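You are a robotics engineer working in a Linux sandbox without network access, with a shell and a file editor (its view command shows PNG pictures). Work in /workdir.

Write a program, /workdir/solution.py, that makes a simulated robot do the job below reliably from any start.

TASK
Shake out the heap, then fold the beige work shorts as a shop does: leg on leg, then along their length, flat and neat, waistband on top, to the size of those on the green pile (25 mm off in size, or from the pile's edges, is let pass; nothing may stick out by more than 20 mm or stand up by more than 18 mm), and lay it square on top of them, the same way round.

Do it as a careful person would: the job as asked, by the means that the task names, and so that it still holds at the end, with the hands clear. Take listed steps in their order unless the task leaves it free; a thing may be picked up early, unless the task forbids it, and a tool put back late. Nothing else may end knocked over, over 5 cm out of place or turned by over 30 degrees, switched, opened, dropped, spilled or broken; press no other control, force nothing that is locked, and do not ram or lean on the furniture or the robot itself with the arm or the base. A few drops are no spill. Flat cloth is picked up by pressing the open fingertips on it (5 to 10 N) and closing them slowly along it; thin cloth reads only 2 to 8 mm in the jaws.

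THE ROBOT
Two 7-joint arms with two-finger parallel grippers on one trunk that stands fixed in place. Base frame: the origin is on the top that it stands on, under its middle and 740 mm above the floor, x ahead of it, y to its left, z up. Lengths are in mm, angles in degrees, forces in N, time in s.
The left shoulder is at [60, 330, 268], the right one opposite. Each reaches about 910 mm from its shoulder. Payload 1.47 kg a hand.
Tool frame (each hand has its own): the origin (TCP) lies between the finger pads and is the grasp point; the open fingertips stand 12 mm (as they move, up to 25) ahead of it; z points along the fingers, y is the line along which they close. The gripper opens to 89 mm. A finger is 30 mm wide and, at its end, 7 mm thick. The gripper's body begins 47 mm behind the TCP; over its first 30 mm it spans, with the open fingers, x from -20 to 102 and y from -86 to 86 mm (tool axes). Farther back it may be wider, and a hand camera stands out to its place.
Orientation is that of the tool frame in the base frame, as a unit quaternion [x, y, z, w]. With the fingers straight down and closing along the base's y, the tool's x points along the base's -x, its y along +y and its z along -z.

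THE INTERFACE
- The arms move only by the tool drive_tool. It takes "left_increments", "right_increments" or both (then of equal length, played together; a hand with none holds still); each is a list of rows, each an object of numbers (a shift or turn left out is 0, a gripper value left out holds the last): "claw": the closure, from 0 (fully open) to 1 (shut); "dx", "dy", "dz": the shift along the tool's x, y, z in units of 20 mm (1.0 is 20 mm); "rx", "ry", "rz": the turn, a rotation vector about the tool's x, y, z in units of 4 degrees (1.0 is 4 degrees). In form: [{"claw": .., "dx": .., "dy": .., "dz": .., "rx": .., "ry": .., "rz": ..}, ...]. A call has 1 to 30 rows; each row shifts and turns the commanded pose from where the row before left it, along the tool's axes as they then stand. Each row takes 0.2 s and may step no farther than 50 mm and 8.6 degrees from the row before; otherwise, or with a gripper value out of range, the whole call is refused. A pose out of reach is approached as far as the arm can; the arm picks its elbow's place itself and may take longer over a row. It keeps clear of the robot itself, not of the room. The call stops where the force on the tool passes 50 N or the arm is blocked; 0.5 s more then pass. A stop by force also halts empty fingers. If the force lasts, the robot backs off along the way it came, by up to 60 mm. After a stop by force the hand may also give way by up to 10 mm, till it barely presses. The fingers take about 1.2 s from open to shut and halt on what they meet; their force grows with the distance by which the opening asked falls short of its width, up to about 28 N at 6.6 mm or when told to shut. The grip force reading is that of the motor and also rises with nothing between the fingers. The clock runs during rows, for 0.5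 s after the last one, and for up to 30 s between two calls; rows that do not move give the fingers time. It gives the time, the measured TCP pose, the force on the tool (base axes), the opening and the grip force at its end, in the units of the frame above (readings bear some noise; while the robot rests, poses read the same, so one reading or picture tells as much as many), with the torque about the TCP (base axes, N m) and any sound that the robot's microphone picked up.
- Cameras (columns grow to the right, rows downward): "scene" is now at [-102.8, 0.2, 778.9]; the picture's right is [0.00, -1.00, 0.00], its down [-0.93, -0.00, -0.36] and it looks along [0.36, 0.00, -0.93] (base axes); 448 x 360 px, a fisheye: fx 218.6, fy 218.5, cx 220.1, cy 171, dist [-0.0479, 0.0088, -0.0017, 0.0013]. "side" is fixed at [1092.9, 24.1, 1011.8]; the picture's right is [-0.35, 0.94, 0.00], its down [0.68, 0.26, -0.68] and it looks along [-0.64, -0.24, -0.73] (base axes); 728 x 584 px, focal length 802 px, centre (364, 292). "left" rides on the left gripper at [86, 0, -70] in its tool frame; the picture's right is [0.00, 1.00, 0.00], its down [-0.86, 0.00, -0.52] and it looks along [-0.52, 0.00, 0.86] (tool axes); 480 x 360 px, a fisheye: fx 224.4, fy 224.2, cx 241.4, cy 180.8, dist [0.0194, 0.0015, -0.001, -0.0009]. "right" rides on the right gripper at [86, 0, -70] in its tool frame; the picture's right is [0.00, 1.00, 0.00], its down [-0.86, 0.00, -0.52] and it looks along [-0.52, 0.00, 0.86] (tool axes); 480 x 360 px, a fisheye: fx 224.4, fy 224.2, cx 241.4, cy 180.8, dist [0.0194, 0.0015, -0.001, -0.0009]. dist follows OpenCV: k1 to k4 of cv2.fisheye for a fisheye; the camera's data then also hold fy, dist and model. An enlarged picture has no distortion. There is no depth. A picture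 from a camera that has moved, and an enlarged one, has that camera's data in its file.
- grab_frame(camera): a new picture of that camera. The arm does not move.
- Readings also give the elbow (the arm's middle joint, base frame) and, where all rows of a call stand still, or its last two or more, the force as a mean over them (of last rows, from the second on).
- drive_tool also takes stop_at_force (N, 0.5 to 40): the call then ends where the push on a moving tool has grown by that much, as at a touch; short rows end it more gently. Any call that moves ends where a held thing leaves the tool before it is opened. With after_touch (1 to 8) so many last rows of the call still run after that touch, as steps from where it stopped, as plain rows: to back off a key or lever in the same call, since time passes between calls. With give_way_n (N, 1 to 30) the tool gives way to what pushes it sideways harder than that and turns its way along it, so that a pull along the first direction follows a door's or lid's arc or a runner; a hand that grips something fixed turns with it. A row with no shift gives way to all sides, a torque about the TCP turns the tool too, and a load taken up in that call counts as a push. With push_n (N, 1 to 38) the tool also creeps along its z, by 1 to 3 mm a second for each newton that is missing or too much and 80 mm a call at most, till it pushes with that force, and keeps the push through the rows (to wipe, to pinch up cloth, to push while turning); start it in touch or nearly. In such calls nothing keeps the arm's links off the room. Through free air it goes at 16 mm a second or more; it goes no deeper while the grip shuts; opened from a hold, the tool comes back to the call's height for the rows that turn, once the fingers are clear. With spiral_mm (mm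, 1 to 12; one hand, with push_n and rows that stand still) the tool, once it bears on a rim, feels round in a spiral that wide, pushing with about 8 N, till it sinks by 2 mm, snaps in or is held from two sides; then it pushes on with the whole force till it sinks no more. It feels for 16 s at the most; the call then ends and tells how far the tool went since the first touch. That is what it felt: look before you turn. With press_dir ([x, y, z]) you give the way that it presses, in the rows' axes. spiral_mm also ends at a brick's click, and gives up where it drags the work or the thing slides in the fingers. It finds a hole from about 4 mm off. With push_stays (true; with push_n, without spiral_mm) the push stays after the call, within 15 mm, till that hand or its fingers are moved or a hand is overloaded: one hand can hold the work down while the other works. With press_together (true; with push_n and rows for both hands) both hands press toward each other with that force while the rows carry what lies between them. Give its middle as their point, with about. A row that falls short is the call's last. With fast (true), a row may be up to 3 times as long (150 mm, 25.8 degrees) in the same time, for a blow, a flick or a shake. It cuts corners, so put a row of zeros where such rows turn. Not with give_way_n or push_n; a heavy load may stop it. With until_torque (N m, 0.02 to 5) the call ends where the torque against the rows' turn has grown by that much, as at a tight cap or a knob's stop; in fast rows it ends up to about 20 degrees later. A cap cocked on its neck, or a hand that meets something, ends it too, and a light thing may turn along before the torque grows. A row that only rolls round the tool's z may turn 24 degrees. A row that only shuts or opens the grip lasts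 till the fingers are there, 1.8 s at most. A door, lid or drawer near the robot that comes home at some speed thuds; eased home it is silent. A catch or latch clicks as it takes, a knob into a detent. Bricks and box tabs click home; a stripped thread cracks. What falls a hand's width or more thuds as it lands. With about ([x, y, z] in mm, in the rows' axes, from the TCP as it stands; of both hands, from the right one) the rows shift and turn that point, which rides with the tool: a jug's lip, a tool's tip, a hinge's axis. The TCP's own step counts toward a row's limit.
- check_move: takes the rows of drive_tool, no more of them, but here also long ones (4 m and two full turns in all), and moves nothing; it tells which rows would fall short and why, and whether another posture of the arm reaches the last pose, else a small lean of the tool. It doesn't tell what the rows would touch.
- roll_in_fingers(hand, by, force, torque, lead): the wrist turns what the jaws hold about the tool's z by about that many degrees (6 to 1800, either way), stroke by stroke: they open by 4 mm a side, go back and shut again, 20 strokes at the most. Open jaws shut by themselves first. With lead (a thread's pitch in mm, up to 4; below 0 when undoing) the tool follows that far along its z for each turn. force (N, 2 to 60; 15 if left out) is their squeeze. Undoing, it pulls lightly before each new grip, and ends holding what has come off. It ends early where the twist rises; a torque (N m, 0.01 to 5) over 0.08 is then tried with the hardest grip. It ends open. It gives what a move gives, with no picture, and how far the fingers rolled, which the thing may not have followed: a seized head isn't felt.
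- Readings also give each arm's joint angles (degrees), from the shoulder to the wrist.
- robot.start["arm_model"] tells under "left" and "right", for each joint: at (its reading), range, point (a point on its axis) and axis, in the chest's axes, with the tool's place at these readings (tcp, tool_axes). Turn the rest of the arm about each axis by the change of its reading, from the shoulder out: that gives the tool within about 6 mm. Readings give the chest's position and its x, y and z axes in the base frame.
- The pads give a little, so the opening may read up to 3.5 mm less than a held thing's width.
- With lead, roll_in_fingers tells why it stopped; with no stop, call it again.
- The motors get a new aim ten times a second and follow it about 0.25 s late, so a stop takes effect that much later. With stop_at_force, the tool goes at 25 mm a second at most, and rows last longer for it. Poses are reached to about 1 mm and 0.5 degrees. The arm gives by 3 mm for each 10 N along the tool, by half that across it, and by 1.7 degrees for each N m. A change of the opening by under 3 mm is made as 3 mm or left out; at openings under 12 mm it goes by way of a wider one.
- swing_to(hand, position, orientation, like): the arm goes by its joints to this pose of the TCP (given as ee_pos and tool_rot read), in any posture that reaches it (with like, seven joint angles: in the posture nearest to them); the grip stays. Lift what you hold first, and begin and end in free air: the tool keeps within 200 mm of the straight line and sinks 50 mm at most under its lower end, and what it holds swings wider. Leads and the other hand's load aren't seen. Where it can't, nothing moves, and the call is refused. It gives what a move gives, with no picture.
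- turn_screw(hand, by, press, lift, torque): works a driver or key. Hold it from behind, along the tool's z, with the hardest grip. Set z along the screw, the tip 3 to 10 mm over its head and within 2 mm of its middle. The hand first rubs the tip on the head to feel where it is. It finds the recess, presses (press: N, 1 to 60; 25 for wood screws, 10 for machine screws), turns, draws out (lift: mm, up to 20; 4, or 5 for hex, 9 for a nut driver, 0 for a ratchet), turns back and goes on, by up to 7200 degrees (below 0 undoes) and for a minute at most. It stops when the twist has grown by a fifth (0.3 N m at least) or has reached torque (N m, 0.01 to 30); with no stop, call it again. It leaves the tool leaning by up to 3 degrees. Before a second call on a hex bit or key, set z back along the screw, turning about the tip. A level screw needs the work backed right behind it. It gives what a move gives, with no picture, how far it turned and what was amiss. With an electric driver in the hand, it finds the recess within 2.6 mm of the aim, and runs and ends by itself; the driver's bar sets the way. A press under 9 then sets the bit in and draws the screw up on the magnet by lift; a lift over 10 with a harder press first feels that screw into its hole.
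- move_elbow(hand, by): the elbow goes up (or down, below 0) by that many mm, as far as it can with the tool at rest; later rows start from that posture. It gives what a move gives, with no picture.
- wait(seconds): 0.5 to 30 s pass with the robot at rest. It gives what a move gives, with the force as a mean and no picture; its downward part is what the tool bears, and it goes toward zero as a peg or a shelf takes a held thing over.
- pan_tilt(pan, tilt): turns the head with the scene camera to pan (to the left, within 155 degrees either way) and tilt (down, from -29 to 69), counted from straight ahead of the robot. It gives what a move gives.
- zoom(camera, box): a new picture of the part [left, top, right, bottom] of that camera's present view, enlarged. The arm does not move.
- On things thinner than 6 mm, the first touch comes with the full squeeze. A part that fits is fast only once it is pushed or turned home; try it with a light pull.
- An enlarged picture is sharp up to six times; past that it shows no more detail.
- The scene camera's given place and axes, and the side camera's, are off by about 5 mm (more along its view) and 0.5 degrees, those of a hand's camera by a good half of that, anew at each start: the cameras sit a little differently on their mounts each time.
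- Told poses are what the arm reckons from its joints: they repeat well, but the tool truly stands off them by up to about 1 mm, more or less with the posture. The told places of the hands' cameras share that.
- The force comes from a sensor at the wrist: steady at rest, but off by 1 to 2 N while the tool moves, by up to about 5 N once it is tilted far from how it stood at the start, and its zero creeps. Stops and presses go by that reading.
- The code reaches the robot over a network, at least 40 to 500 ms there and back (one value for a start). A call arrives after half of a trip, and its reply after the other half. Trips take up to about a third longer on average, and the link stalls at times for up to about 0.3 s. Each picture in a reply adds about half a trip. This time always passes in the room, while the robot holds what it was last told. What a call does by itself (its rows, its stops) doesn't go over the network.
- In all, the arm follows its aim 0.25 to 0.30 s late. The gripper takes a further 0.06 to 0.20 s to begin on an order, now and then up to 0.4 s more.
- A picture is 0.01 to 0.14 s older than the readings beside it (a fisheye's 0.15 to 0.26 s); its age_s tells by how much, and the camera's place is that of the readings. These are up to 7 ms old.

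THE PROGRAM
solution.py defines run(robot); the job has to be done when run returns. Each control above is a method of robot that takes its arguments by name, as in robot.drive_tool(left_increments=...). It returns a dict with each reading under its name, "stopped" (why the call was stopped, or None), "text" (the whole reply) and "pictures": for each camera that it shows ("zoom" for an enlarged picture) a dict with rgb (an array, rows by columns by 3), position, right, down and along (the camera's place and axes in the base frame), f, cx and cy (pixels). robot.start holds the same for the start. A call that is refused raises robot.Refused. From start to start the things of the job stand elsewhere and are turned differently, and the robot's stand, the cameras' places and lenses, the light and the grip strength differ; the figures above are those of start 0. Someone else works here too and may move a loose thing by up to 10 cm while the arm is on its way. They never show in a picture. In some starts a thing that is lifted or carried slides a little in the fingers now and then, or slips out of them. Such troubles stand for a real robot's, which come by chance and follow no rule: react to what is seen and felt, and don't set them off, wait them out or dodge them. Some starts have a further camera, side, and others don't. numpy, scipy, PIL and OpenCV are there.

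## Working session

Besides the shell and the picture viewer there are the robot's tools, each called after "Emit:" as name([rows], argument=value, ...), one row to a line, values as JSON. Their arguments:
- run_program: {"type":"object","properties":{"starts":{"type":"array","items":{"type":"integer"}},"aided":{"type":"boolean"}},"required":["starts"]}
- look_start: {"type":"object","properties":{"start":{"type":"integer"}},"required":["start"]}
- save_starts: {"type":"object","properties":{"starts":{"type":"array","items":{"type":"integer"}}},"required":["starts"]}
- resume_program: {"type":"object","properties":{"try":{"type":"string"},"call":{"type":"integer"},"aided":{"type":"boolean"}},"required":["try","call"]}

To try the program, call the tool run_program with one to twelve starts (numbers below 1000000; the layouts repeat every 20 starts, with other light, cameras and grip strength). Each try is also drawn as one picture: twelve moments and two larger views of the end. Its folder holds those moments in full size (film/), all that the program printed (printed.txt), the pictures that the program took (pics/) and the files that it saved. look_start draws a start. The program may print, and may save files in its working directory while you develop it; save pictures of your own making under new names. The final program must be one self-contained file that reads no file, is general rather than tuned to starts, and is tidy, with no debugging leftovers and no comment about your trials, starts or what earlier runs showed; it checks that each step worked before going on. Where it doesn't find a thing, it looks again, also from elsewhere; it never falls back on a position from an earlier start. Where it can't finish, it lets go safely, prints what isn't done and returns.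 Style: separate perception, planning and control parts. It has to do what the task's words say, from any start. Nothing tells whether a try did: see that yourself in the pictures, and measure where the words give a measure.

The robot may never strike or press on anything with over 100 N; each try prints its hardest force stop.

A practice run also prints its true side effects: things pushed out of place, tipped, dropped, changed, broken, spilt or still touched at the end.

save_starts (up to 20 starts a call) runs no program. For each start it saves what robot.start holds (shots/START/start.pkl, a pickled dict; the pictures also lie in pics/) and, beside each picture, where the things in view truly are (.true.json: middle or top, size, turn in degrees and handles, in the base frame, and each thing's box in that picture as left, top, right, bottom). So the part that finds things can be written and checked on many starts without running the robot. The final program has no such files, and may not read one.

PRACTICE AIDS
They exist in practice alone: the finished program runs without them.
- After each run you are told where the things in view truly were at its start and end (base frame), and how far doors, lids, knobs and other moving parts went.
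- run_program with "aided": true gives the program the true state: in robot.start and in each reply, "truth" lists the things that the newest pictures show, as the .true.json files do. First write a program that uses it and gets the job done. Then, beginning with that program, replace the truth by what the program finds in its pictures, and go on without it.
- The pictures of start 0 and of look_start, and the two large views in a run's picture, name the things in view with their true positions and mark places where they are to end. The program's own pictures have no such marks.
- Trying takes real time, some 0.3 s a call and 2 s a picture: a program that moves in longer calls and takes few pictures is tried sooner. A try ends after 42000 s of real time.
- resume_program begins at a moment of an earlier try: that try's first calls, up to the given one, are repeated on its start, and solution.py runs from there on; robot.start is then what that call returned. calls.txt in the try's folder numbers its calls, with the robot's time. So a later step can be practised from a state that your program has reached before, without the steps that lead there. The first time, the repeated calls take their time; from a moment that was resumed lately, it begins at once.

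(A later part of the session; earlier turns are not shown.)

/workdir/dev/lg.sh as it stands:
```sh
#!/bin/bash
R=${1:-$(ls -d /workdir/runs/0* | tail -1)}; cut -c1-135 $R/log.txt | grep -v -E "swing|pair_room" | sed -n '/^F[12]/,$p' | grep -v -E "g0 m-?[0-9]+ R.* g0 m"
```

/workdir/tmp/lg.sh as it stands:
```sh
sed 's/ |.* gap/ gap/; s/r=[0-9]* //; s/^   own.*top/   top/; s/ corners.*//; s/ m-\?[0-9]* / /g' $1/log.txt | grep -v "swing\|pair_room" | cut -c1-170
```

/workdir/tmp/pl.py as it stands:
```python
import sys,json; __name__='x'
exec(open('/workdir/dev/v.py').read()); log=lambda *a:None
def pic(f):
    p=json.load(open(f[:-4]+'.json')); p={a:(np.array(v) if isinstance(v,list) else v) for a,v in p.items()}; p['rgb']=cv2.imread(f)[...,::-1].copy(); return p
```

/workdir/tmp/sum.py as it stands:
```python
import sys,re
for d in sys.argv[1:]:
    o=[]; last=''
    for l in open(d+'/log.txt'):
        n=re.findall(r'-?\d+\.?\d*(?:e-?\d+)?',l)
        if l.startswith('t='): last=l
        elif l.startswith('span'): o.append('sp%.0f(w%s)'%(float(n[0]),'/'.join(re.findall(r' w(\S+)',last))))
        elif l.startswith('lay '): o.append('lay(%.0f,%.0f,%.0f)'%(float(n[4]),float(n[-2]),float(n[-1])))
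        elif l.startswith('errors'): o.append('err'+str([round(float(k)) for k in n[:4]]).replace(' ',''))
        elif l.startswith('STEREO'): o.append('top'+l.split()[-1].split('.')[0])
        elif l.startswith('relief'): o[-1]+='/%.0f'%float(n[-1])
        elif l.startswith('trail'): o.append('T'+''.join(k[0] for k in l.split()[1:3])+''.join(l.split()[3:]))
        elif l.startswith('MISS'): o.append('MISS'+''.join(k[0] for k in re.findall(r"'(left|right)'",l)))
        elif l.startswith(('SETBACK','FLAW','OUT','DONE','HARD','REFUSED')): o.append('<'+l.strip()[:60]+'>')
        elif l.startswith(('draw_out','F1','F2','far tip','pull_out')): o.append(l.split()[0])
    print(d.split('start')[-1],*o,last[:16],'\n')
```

```bash
cd /workdir; tar czf bak/dev057.tgz dev; python3 tmp/sum.py runs/057_*; python3 tmp/fin.py $(ls -d runs/057_* | grep -v 164)
```

```text
162 Trf0 sp339(w2.7/2.7/as) lay(363,5,519) F1 F2 sp206(w5.7/3.5/as) err[2,-3,-1,-12] top62/13 top60/13 top60/46 top60/14 err[-1,-4,1,-12] <DONE t=443> t=447.9 r=2762 s 

163 Trf0 sp343(w2.4/2.9/as) lay(353,6,512) F1 F2 sp203(w4.1/4.1/as) err[-5,4,9,-6] top63/14 top58/10 err[-3,1,12,-6] <DONE t=400> t=405.4 r=2547 s 

164 Trf0 sp332(w2.7/2.7/as) lay(356,7,522) F1 F2 sp221(w7.5/2.4/as) err[-4,-100,-21,-6] err[-4,-102,-20,-5] <FLAW the folded shorts are 102 mm off the edges or the size > err[-4,-100,-21,-6] pull_out Tl far Tl <OUT OF BUDGET> t=354.6 r=2367 d 

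165 Trf0 sp335(w2.8/2.8/as) lay(364,7,524) F1 F2 sp207(w7.6/4.4/as) err[-8,-4,1,-8] top58/10 err[-7,-3,7,-8] <DONE t=333> t=337.9 r=2326 s 

167 Trf0 sp348(w1.9/2.9/as) lay(361,7,518) F1 <REFUSED swing_to right [ 250. -335.  850.] [ -8. -41.  -1.  > F2 sp205(w5.5/3.6/as) err[-3,0,6,-2] top63/12 top63/9 err[-6,2,8,-1] <DONE t=338> t=342.2 r=2357 s 

168 Trf0 sp350(w2.3/2.7/as) lay(366,6,523) F1 F2 sp204(w6.8/3.4/as) err[-7,2,2,-2] top61/12 top59/9 err[-4,4,9,-1] <DONE t=353> t=357.5 r=2372 s 

170 Trf0 sp352(w2.9/2.4/as) lay(369,6,523) F1 F2 sp191(w6.0/4.3/as) err[0,-10,9,-9] top63/13 top59/10 err[3,-10,14,-9] <DONE t=320> t=324.6 r=2136 s 

171 Trf0 sp362(w2.0/2.0/as) lay(366,8,516) F1 F2 sp206(w6.0/3.6/as) err[2,-1,14,-1] top64/14 top61/12 top61/13 top61/12 err[3,-2,20,0] <DONE t=385> t=389.5 r=2343 s 

173 Trf0 sp353(w2.0/2.6/as) lay(361,7,519) F1 F2 sp221(w6.9/9.6/as) err[-1,-2,0,8] top62/11 err[2,6,6,8] <DONE t=317> t=322.5 r=2204 s 

175 Trf0 draw_out sp346(w1.9/2.9/as) lay(357,8,511) F1 F2 sp221(w3.6/3.1/as) err[-6,3,1,-2] top60/11 err[-2,5,4,-3] <DONE t=422> t=426.6 r=2829 s 

176 Trf0 sp353(w2.8/2.5/as) lay(368,7,523) F1 F2 sp204(w4.7/3.7/as) err[1,0,4,-1] top66/19 top61/13 top59/9 err[2,1,10,1] <DONE t=374> t=378.2 r=2529 s 

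179 Trf0 Trf90 sp345(w2.3/2.7/as) lay(372,8,507) F1 F2 sp233(w3.5/2.3/as) err[-3,3,-3,-7] top69/17 top64/15 top63/11 err[-6,5,-1,-7] <DONE t=495> t=499.9 r=3093 s 

162 err [ -2.  -4.   1. -12.] size [278. 296.] pile [276. 304.]
163 err [-3.  1. 12. -6.] size [290. 295.] pile [274. 303.]
165 err [-8. -4.  7. -8.] size [288. 299.] pile [273. 303.]
167 err [-5.  1.  8. -2.] size [289. 301.] pile [275. 304.]
168 err [-3.  3. 10. -1.] size [287. 300.] pile [275. 304.]
170 err [  3. -11.  14. -10.] size [288. 307.] pile [277. 305.]
171 err [ 3. -2. 20.  0.] size [297. 312.] pile [281. 309.]
173 err [2. 6. 6. 8.] size [281. 308.] pile [278. 306.]
175 err [-1.  5.  4. -3.] size [280. 294.] pile [275. 302.]
176 err [ 4. -1. 10.  0.] size [284. 307.] pile [278. 306.]
179 err [-6.  5. -1. -7.] size [279. 289.] pile [273. 301.]
```

View /workdir/tmp/m.png

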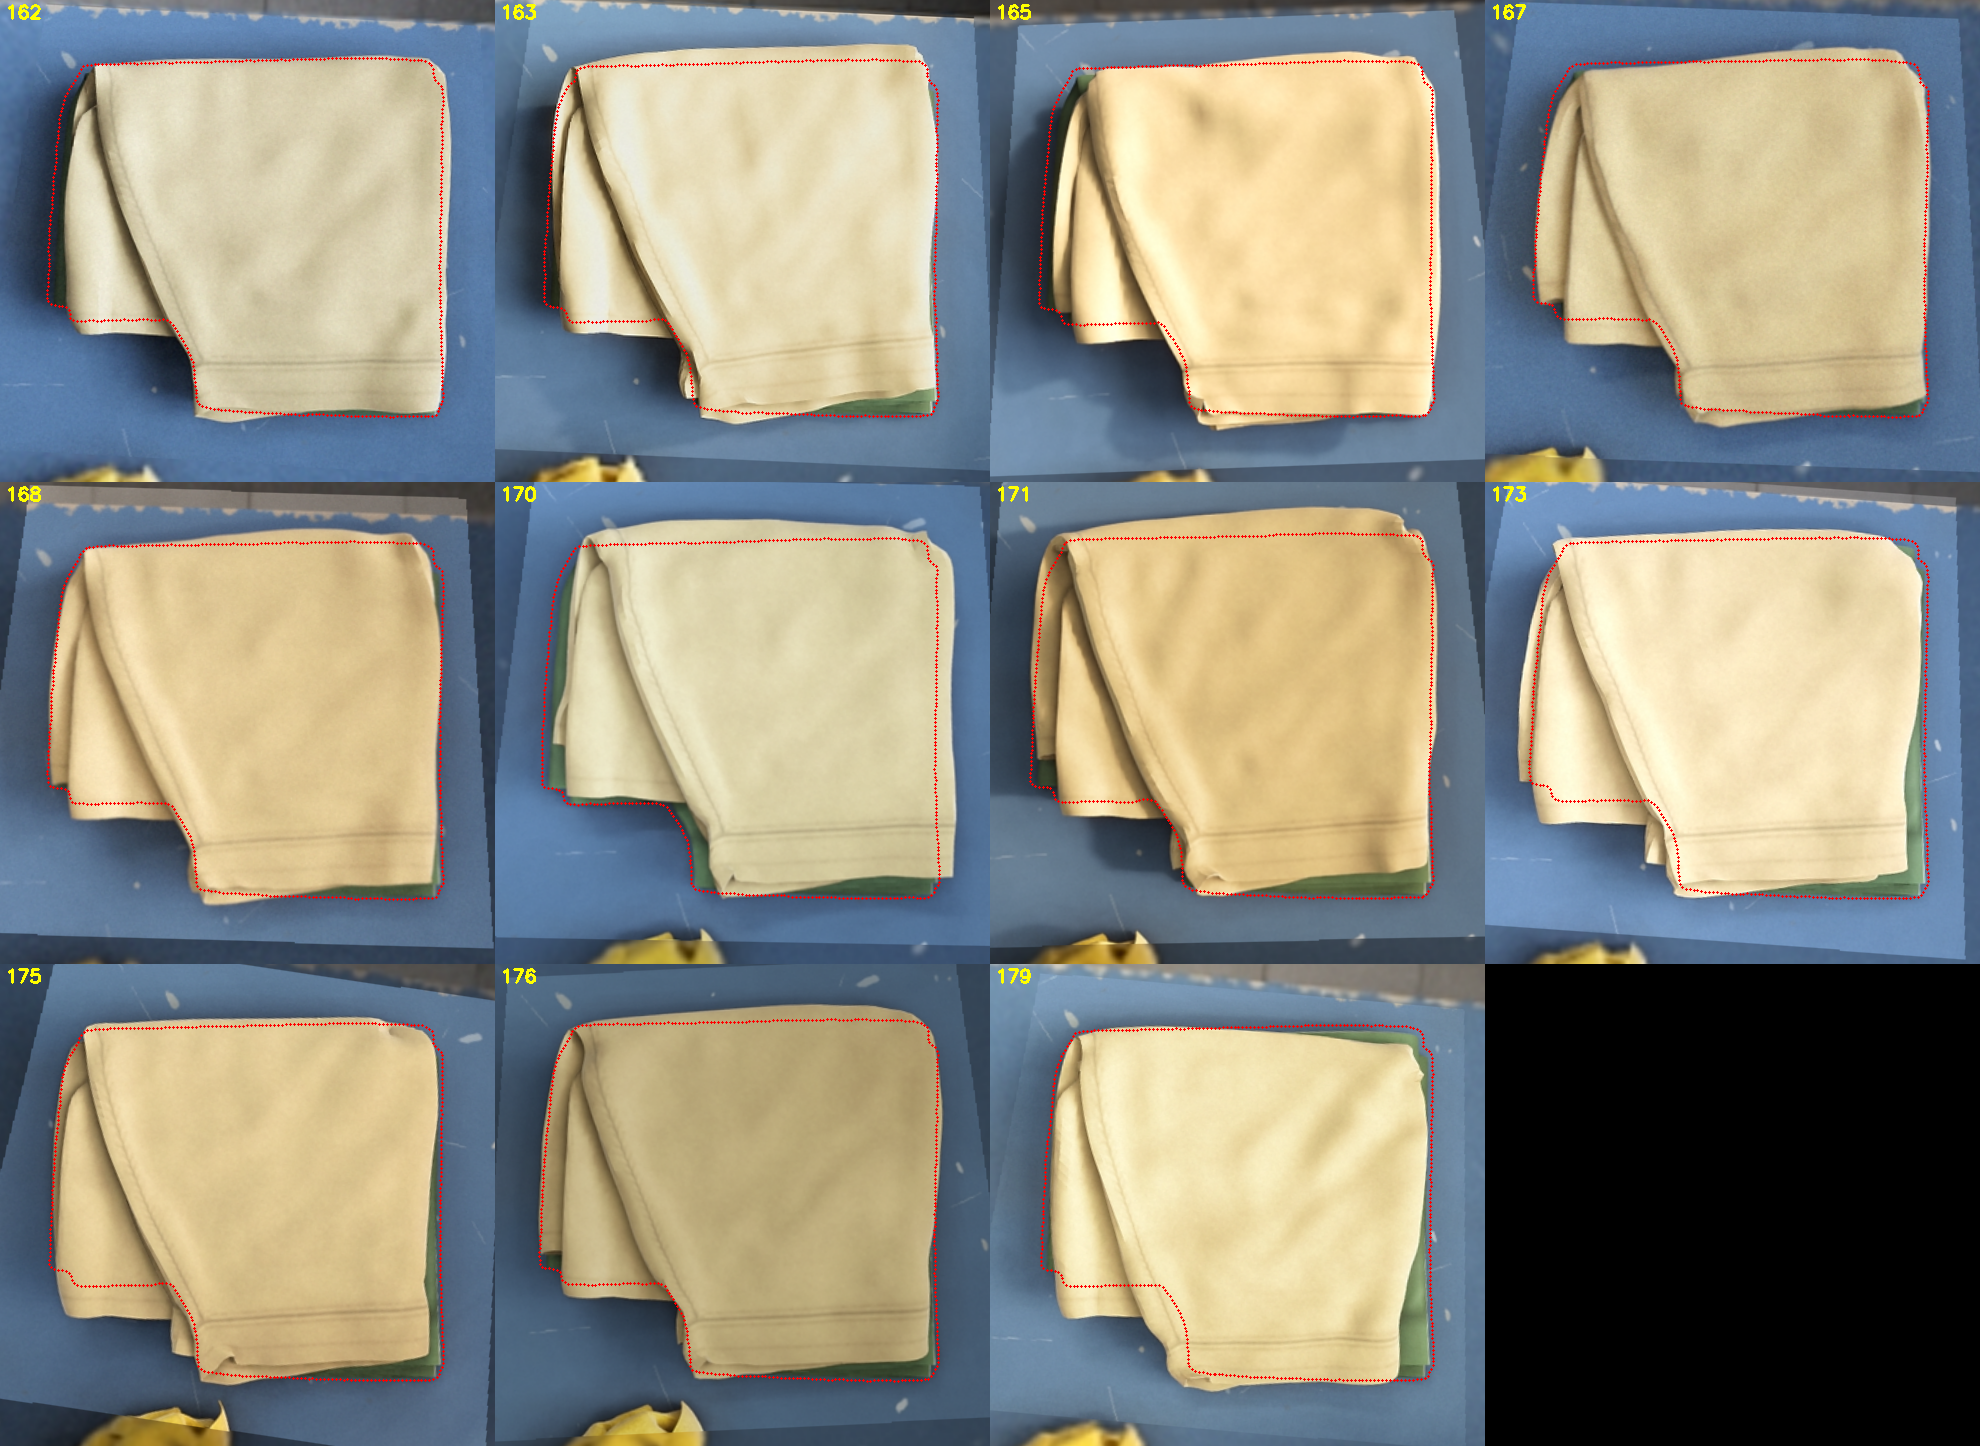

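```bash
cd /workdir; ls runs | tail -20; sh tmp/lg.sh runs/057_start164 | tail -80; ls runs/057_start164
```

```text
054_start152
054_start154
054_start156
054_start157
054_start158
054_start159
055_start148
056_start156
057_start162
057_start163
057_start164
057_start165
057_start167
057_start168
057_start170
057_start171
057_start173
057_start175
057_start176
057_start179
t=175.1 drive L[330, 470, 400, 0, 0, 0] F[0.3 0.5 0. ] w79.5 g0 R[292, 135, 490, 0, 15, 0] F[ 0.4 -0.4  0.1] w80.4 g0  gap 146
VIEW 4 half t=175
   top 31.0
half right [ 5.  3.  1. -0. -2. -2. -3. -2. -3. -2. -2. -2.  1. 13. 16. 18. 19. 18. 18. 17.] left [-3. -2.  0.  1.  2.  2.  3.  2.  1.  2.  2.  3.  4.  4.  2.  1. -0. -0.
F2 [array([422., -17.]), array([416. , 242.8])]
t=185.1 drive L[412, 258, 180, 14, 2, -10] F[0.1 0.  0. ] w69.6 g0 R[422, -23, 180, 1, 0, 5] F[ 0.5 -0.1 -0.1] w70.5 g0  gap 112
confirm right [422. -17.] [-0.4  0. ] 20
confirm left [416.  242.8] [0.  1.6] 20
t=190.4 drive L[412, 258, 180, 14, 2, -10] F[0.1 0.2 0.1] w43.5 g0 R[422, -23, 180, 1, 0, 5] F[ 0.3  0.  -0.1] w32.4 g0  gap 112
t=192.1 drive L[418, 236, 40, 14, 2, -10] F[0.2 0.1 0.6] w43.5 g0 R[421, -10, 39, 2, 0, 5] F[ 0.4 -0.2 -0.1] w32.4 g0  gap 80
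t=200.1 drive L[425, 214, 28, 14, 3, -10] F[0.6 1.4 5.3] w8.4 g22 R[423, 1, 28, 2, 0, 5] F[ 0.9 -1.5  6.7] w3.9 g9  gap 50
t=201.0 drive L[424, 215, 34, 14, 3, -10] F[-0.3  0.7  0. ] w8.1 g20 R[421, 0, 31, 2, 0, 5] F[ 0.7 -0.6  0.1] w2.7 g6  gap 51
t=202.4 drive L[424, 215, 34, 14, 3, -10] F[0.2 0.3 0.1] w8.1 g20 R[421, 1, 31, 2, 0, 5] F[ 0.5 -0.4  0. ] w6.0 g0  gap 51
t=203.7 drive L[424, 215, 34, 14, 3, -10] F[-0.1  0.2 -0.2] w8.1 g21 R[421, 1, 32, 2, 0, 5] F[ 0.6 -0.5  0.1] w2.4 g27  gap 51
t=206.8 drive L[426, 220, 355, 1, 2, -25] F[ 0.3 -0.2 -1. ] w7.5 g20 R[431, 1, 355, 1, -1, 6] F[ 0.2 -0.1 -1.9] w2.4 g27  gap 74
t=208.7 drive L[426, 240, 355, 1, 2, -25] F[-0.2 -1.1 -0.8] w7.5 g20 R[431, 2, 354, 1, -1, 6] F[ 0.5  1.1 -1.9] w2.4 g27 stopped in row 3 (left hand): the force on the to
span 220.54355560555027
t=211.8 drive L[356, 589, 349, 5, 2, -25] F[ 0.   0.  -1.1] w7.5 g20 R[370, 346, 352, 5, 10, 29] F[ 0.4  0.  -0.9] w2.4 g27  gap 129
t=215.9 drive L[545, 591, 72, 5, 2, -25] F[-0.1 -0.2  0. ] w7.5 g20 R[553, 347, 71, 5, 24, 40] F[-0.6 -0.2  0.1] w2.4 g27  gap 151
t=217.3 drive L[545, 591, 72, 5, 2, -25] F[ 0.2  0.3 -0.3] w39.6 g0 R[554, 347, 72, 5, 24, 40] F[ 0.1 -0.1  0.3] w40.5 g0  gap 151
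t=218.9 drive L[542, 621, 136, 5, 2, -25] F[0.1 0.1 0. ] w39.6 g0 R[528, 303, 119, 5, 24, 40] F[ 0.3 -0.1  0. ] w40.5 g0  gap 210
t=221.2 drive L[542, 620, 220, 5, 0, 0] F[ 0.6  0.  -0.6] w39.6 g0 R[521, 294, 220, 5, 16, 22] F[ 0.4 -0.2 -0.2] w40.5 g0  gap 177
t=229.4 drive L[362, 479, 491, 0, 15, 0] F[ 0.   0.1 -0.2] w79.5 g0 R[250, -335, 850, 0, 70, 0] F[ 0.4 -0.1 -0.1] w40.5 g0  gap 436
VIEW 5 packet t=229
   top 84.0
errors near right far left strayed [ -4.3 -99.6 -21.1  -6.3   0. ] 99.5806876451734
t=235.1 drive L[362, 389, 490, 0, 15, 0] F[-0.1  0.1  0. ] w79.5 g0 R[250, -335, 850, 0, 70, 0] F[ 0.5 -0.2 -0.3] w40.5 g0  gap 436
VIEW 6 packet t=235
   top 84.0
errors near right far left strayed [  -4.  -102.4  -20.4   -4.7    0. ] 102.4318093356957
FLAW the folded shorts are 102 mm off the edges or the size of the pile
t=244.8 drive L[330, 470, 400, 0, 0, 0] F[-0.1  0.   0. ] w79.5 g0 R[335, -100, 490, 0, 15, 0] F[ 0.3 -0.3 -0.2] w80.4 g0  gap 391
VIEW 7 survey t=245 -[341 287] w16 a121 -[409 232] w4 a87 h[524 261] w0 a97 -[577 672] w5 a95 -[365 672] w1 a112 -[332 559] w24 a115 -[325 451] w1 a109
   top 84.0
t=254.5 drive L[362, 479, 490, 0, 15, 0] F[ 0.3  0.1 -0.2] w79.5 g0 R[251, -334, 850, 0, 70, 0] F[ 0.1 -0.4  0. ] w80.4 g0  gap 436
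VIEW 8 packet t=254
   top 84.0
errors near right far left strayed [  -4.2 -100.3  -20.6   -6.5    0. ] 100.29529795951555
pull_out left
t=262.7 drive L[402, 493, 227, 104, 0, 0] F[-0.1  0.2 -0.2] w69.6 g0 R[251, -334, 850, 0, 70, 0] F[ 0.1 -0.3  0. ] w80.4 g0  gap 436
confirm left [355.8 481.1] [7.3 0.1] 20
t=266.0 drive L[402, 493, 227, 104, 0, 0] F[ 0.  -0.1 -0.2] w35.7 g0 R[251, -334, 850, 0, 70, 0] F[ 0.1 -0.1 -0.2] w80.4 g0  gap 436
t=267.5 drive L[409, 493, 87, 104, 0, 0] F[ 0.1  0.2 -0.1] w35.7 g0 R[251, -334, 850, 0, 70, 0] F[ 0.2 -0.3 -0.1] w80.4 g0  gap 436
t=274.2 drive L[412, 493, 67, 104, 1, 0] F[ 1.7 -0.3  8.2] w7.5 g18 R[251, -334, 850, 0, 70, 0] F[ 0.2 -0.1 -0.2] w80.4 g0  gap 436
t=275.6 drive L[410, 494, 72, 104, 0, 0] F[2.1 0.8 3.5] w4.8 g28 R[251, -334, 850, 0, 70, 0] F[ 0.2 -0.1 -0.2] w80.4 g0  gap 436
trail left
t=278.3 drive L[416, 206, 398, 104, 0, 0] F[ 0.2 -0.3 -2.3] w3.9 g27 R[251, -334, 850, 0, 70, 0] F[ 0.2 -0.1 -0.2] w80.4 g0  gap 436
t=284.6 drive L[406, -66, 720, -64, 37, -39] F[ 0.1 -0.3 -2.4] w3.9 g27 R[251, -334, 850, 0, 70, 0] F[ 0.2 -0.2 -0.1] w80.4 g0  gap 206
t=287.0 drive L[407, -66, 718, -65, 37, -39] F[ 0.6  0.2 -2.7] w3.9 g27 R[251, -334, 849, 0, 70, 0] F[ 0.2  0.  -0.5] w80.4 g0  gap 205
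t=289.5 drive L[505, -248, 702, -64, 51, -66] F[ 0.3  0.1 -2.9] w3.9 g26 R[251, -334, 849, 0, 70, 0] F[ 0.2  0.  -0.3] w80.4 g0  gap 227
t=290.6 wait L[505, -248, 702, -64, 51, -66] F[ 0.5  0.1 -3. ] w3.9 g27 R[251, -334, 849, 0, 70, 0] F[ 0.3  0.1 -0.2] w80.4 g0  gap 227
t=295.9 drive L[292, 204, 49, -64, -3, 1] F[ 1.3 -2.7 11.9] w3.9 g27 R[251, -334, 849, 0, 70, 0] F[ 0.3  0.  -0.3] w80.4 g0  gap 355
t=298.7 drive L[294, 203, 54, -64, -3, 1] F[1.  0.  2.2] w39.6 g0 R[251, -334, 849, 0, 70, 0] F[ 0.3  0.  -0.3] w80.4 g0  gap 353
t=300.4 drive L[294, 204, 113, -64, -3, 2] F[ 0.4  0.  -0.3] w39.9 g0 R[251, -334, 849, 0, 70, 0] F[ 0.2  0.2 -0.3] w80.4 g0  gap 338
t=302.0 drive L[294, 202, 148, -64, 0, 0] F[ 0.5  0.1 -0.2] w39.9 g0 R[251, -334, 849, 0, 70, 0] F[ 0.1  0.1 -0.3] w80.4 g0  gap 328
t=307.9 drive L[330, 470, 400, 0, 0, 0] F[ 0.2  0.  -0.1] w39.9 g0 R[335, -101, 491, 0, 15, 0] F[ 0.3 -0.1 -0.2] w80.4 g0  gap 391
VIEW 9 survey t=308 h[386  26] w2 a104 -[336 394] w40 a66
   top 89.0
far tip
eases [384.7  25.2] [('left', 39, 35), ('right', 39, 35)]
t=318.0 drive L[370, 44, 179, 39, 0, 0] F[0.2 0.5 0.1] w69.9 g0 R[250, -335, 850, 0, 70, 0] F[ 0.1  0.  -0.3] w80.4 g0  gap 285
confirm left [384.7  25.2] [ 3.8 -3.3] 25
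t=321.3 drive L[370, 44, 179, 39, 0, 0] F[0.3 0.4 0.2] w36.0 g0 R[250, -335, 850, 0, 70, 0] F[ 0.   0.  -0.2] w80.4 g0  gap 285
t=322.8 drive L[373, 40, 41, 39, 0, 0] F[0.  0.1 0.1] w36.0 g0 R[250, -335, 850, 0, 70, 0] F[ 0.1  0.1 -0.2] w80.4 g0  gap 285
t=328.7 drive L[374, 40, 27, 39, 0, 0] F[-1.5  0.4  6.3] w3.9 g27 R[250, -335, 850, 0, 70, 0] F[ 0.2 -0.1 -0.1] w80.4 g0  gap 284
t=329.5 drive L[373, 40, 32, 39, 0, 0] F[-0.5  0.9 -0.5] w3.6 g27 R[250, -335, 850, 0, 70, 0] F[ 0.2 -0.2 -0.2] w80.4 g0  gap 285
trail left
t=332.0 drive L[396, -19, 399, 39, 0, 0] F[-0.2  0.3 -1.1] w3.6 g27 R[250, -335, 850, 0, 70, 0] F[ 0.  -0.1 -0.1] w80.4 g0  gap 335
t=336.7 drive L[404, -67, 720, -65, 37, -38] F[ 0.6  0.6 -2.7] w3.6 g27 R[250, -335, 850, 0, 70, 0] F[ 0.1  0.3 -0.3] w80.4 g0  gap 204
t=338.3 drive L[406, -64, 722, -64, 37, -39] F[ 0.5  0.5 -2.2] w3.6 g27 R[250, -335, 850, 0, 70, 0] F[ 0.3 -0.1 -0.1] w80.4 g0  gap 207
t=340.0 drive L[504, -251, 698, -65, 51, -67] F[ 0.1  0.2 -1.4] w3.6 g26 R[250, -335, 850, 0, 70, 0] F[ 0.5 -0.2 -0.3] w80.4 g0  gap 227
t=341.1 wait L[505, -251, 696, -64, 51, -66] F[ 0.4  0.5 -2.8] w3.6 g27 R[250, -335, 850, 0, 70, 0] F[ 0.5 -0.2 -0.4] w80.4 g0  gap 229
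t=346.4 drive L[290, 209, 45, -64, -4, 1] F[0.4 0.5 1.8] w3.6 g26 R[250, -335, 850, 0, 70, 0] F[ 0.2 -0.3 -0.2] w80.4 g0  gap 359
t=347.9 drive L[290, 209, 45, -64, -4, 2] F[-0.4  0.5  0.5] w39.6 g0 R[250, -335, 850, 0, 70, 0] F[ 0.2 -0.2 -0.2] w80.4 g0  gap 359
t=349.4 drive L[295, 206, 115, -64, -3, 2] F[ 0.3  0.2 -0.2] w39.6 g0 R[250, -335, 850, 0, 70, 0] F[ 0.2 -0.2 -0.3] w80.4 g0  gap 339
t=350.3 drive L[295, 206, 150, -64, 0, 0] F[ 0.   0.4 -0.1] w39.6 g0 R[250, -335, 850, 0, 70, 0] F[ 0.3 -0.3 -0.3] w80.4 g0  gap 331
t=354.6 drive L[330, 470, 400, 0, 0, 0] F[ 0.   0.4 -0.1] w39.6 g0 R[335, -100, 490, 0, 15, 0] F[ 0.4 -0.5 -0.4] w80.4 g0  gap 391
VIEW 10 survey t=355 -[314 -80] w9 a93 B[ 487 -210] w33 a121 -[366 300] w1 a131 -[336 309] w1 a138
   top 58.0
OUT OF BUDGET
calls.txt
film
film.png
log.txt
pics
printed.txt
solution.py
view01.pkl
view01.png
view02.pkl
view02.png
view03.pkl
view03.png
view04.pkl
view04.png
view05.pkl
view05.png
view06.pkl
view06.png
view07.pkl
view07.png
view08.pkl
view08.png
view09.pkl
view09.png
view10.pkl
view10.png
```

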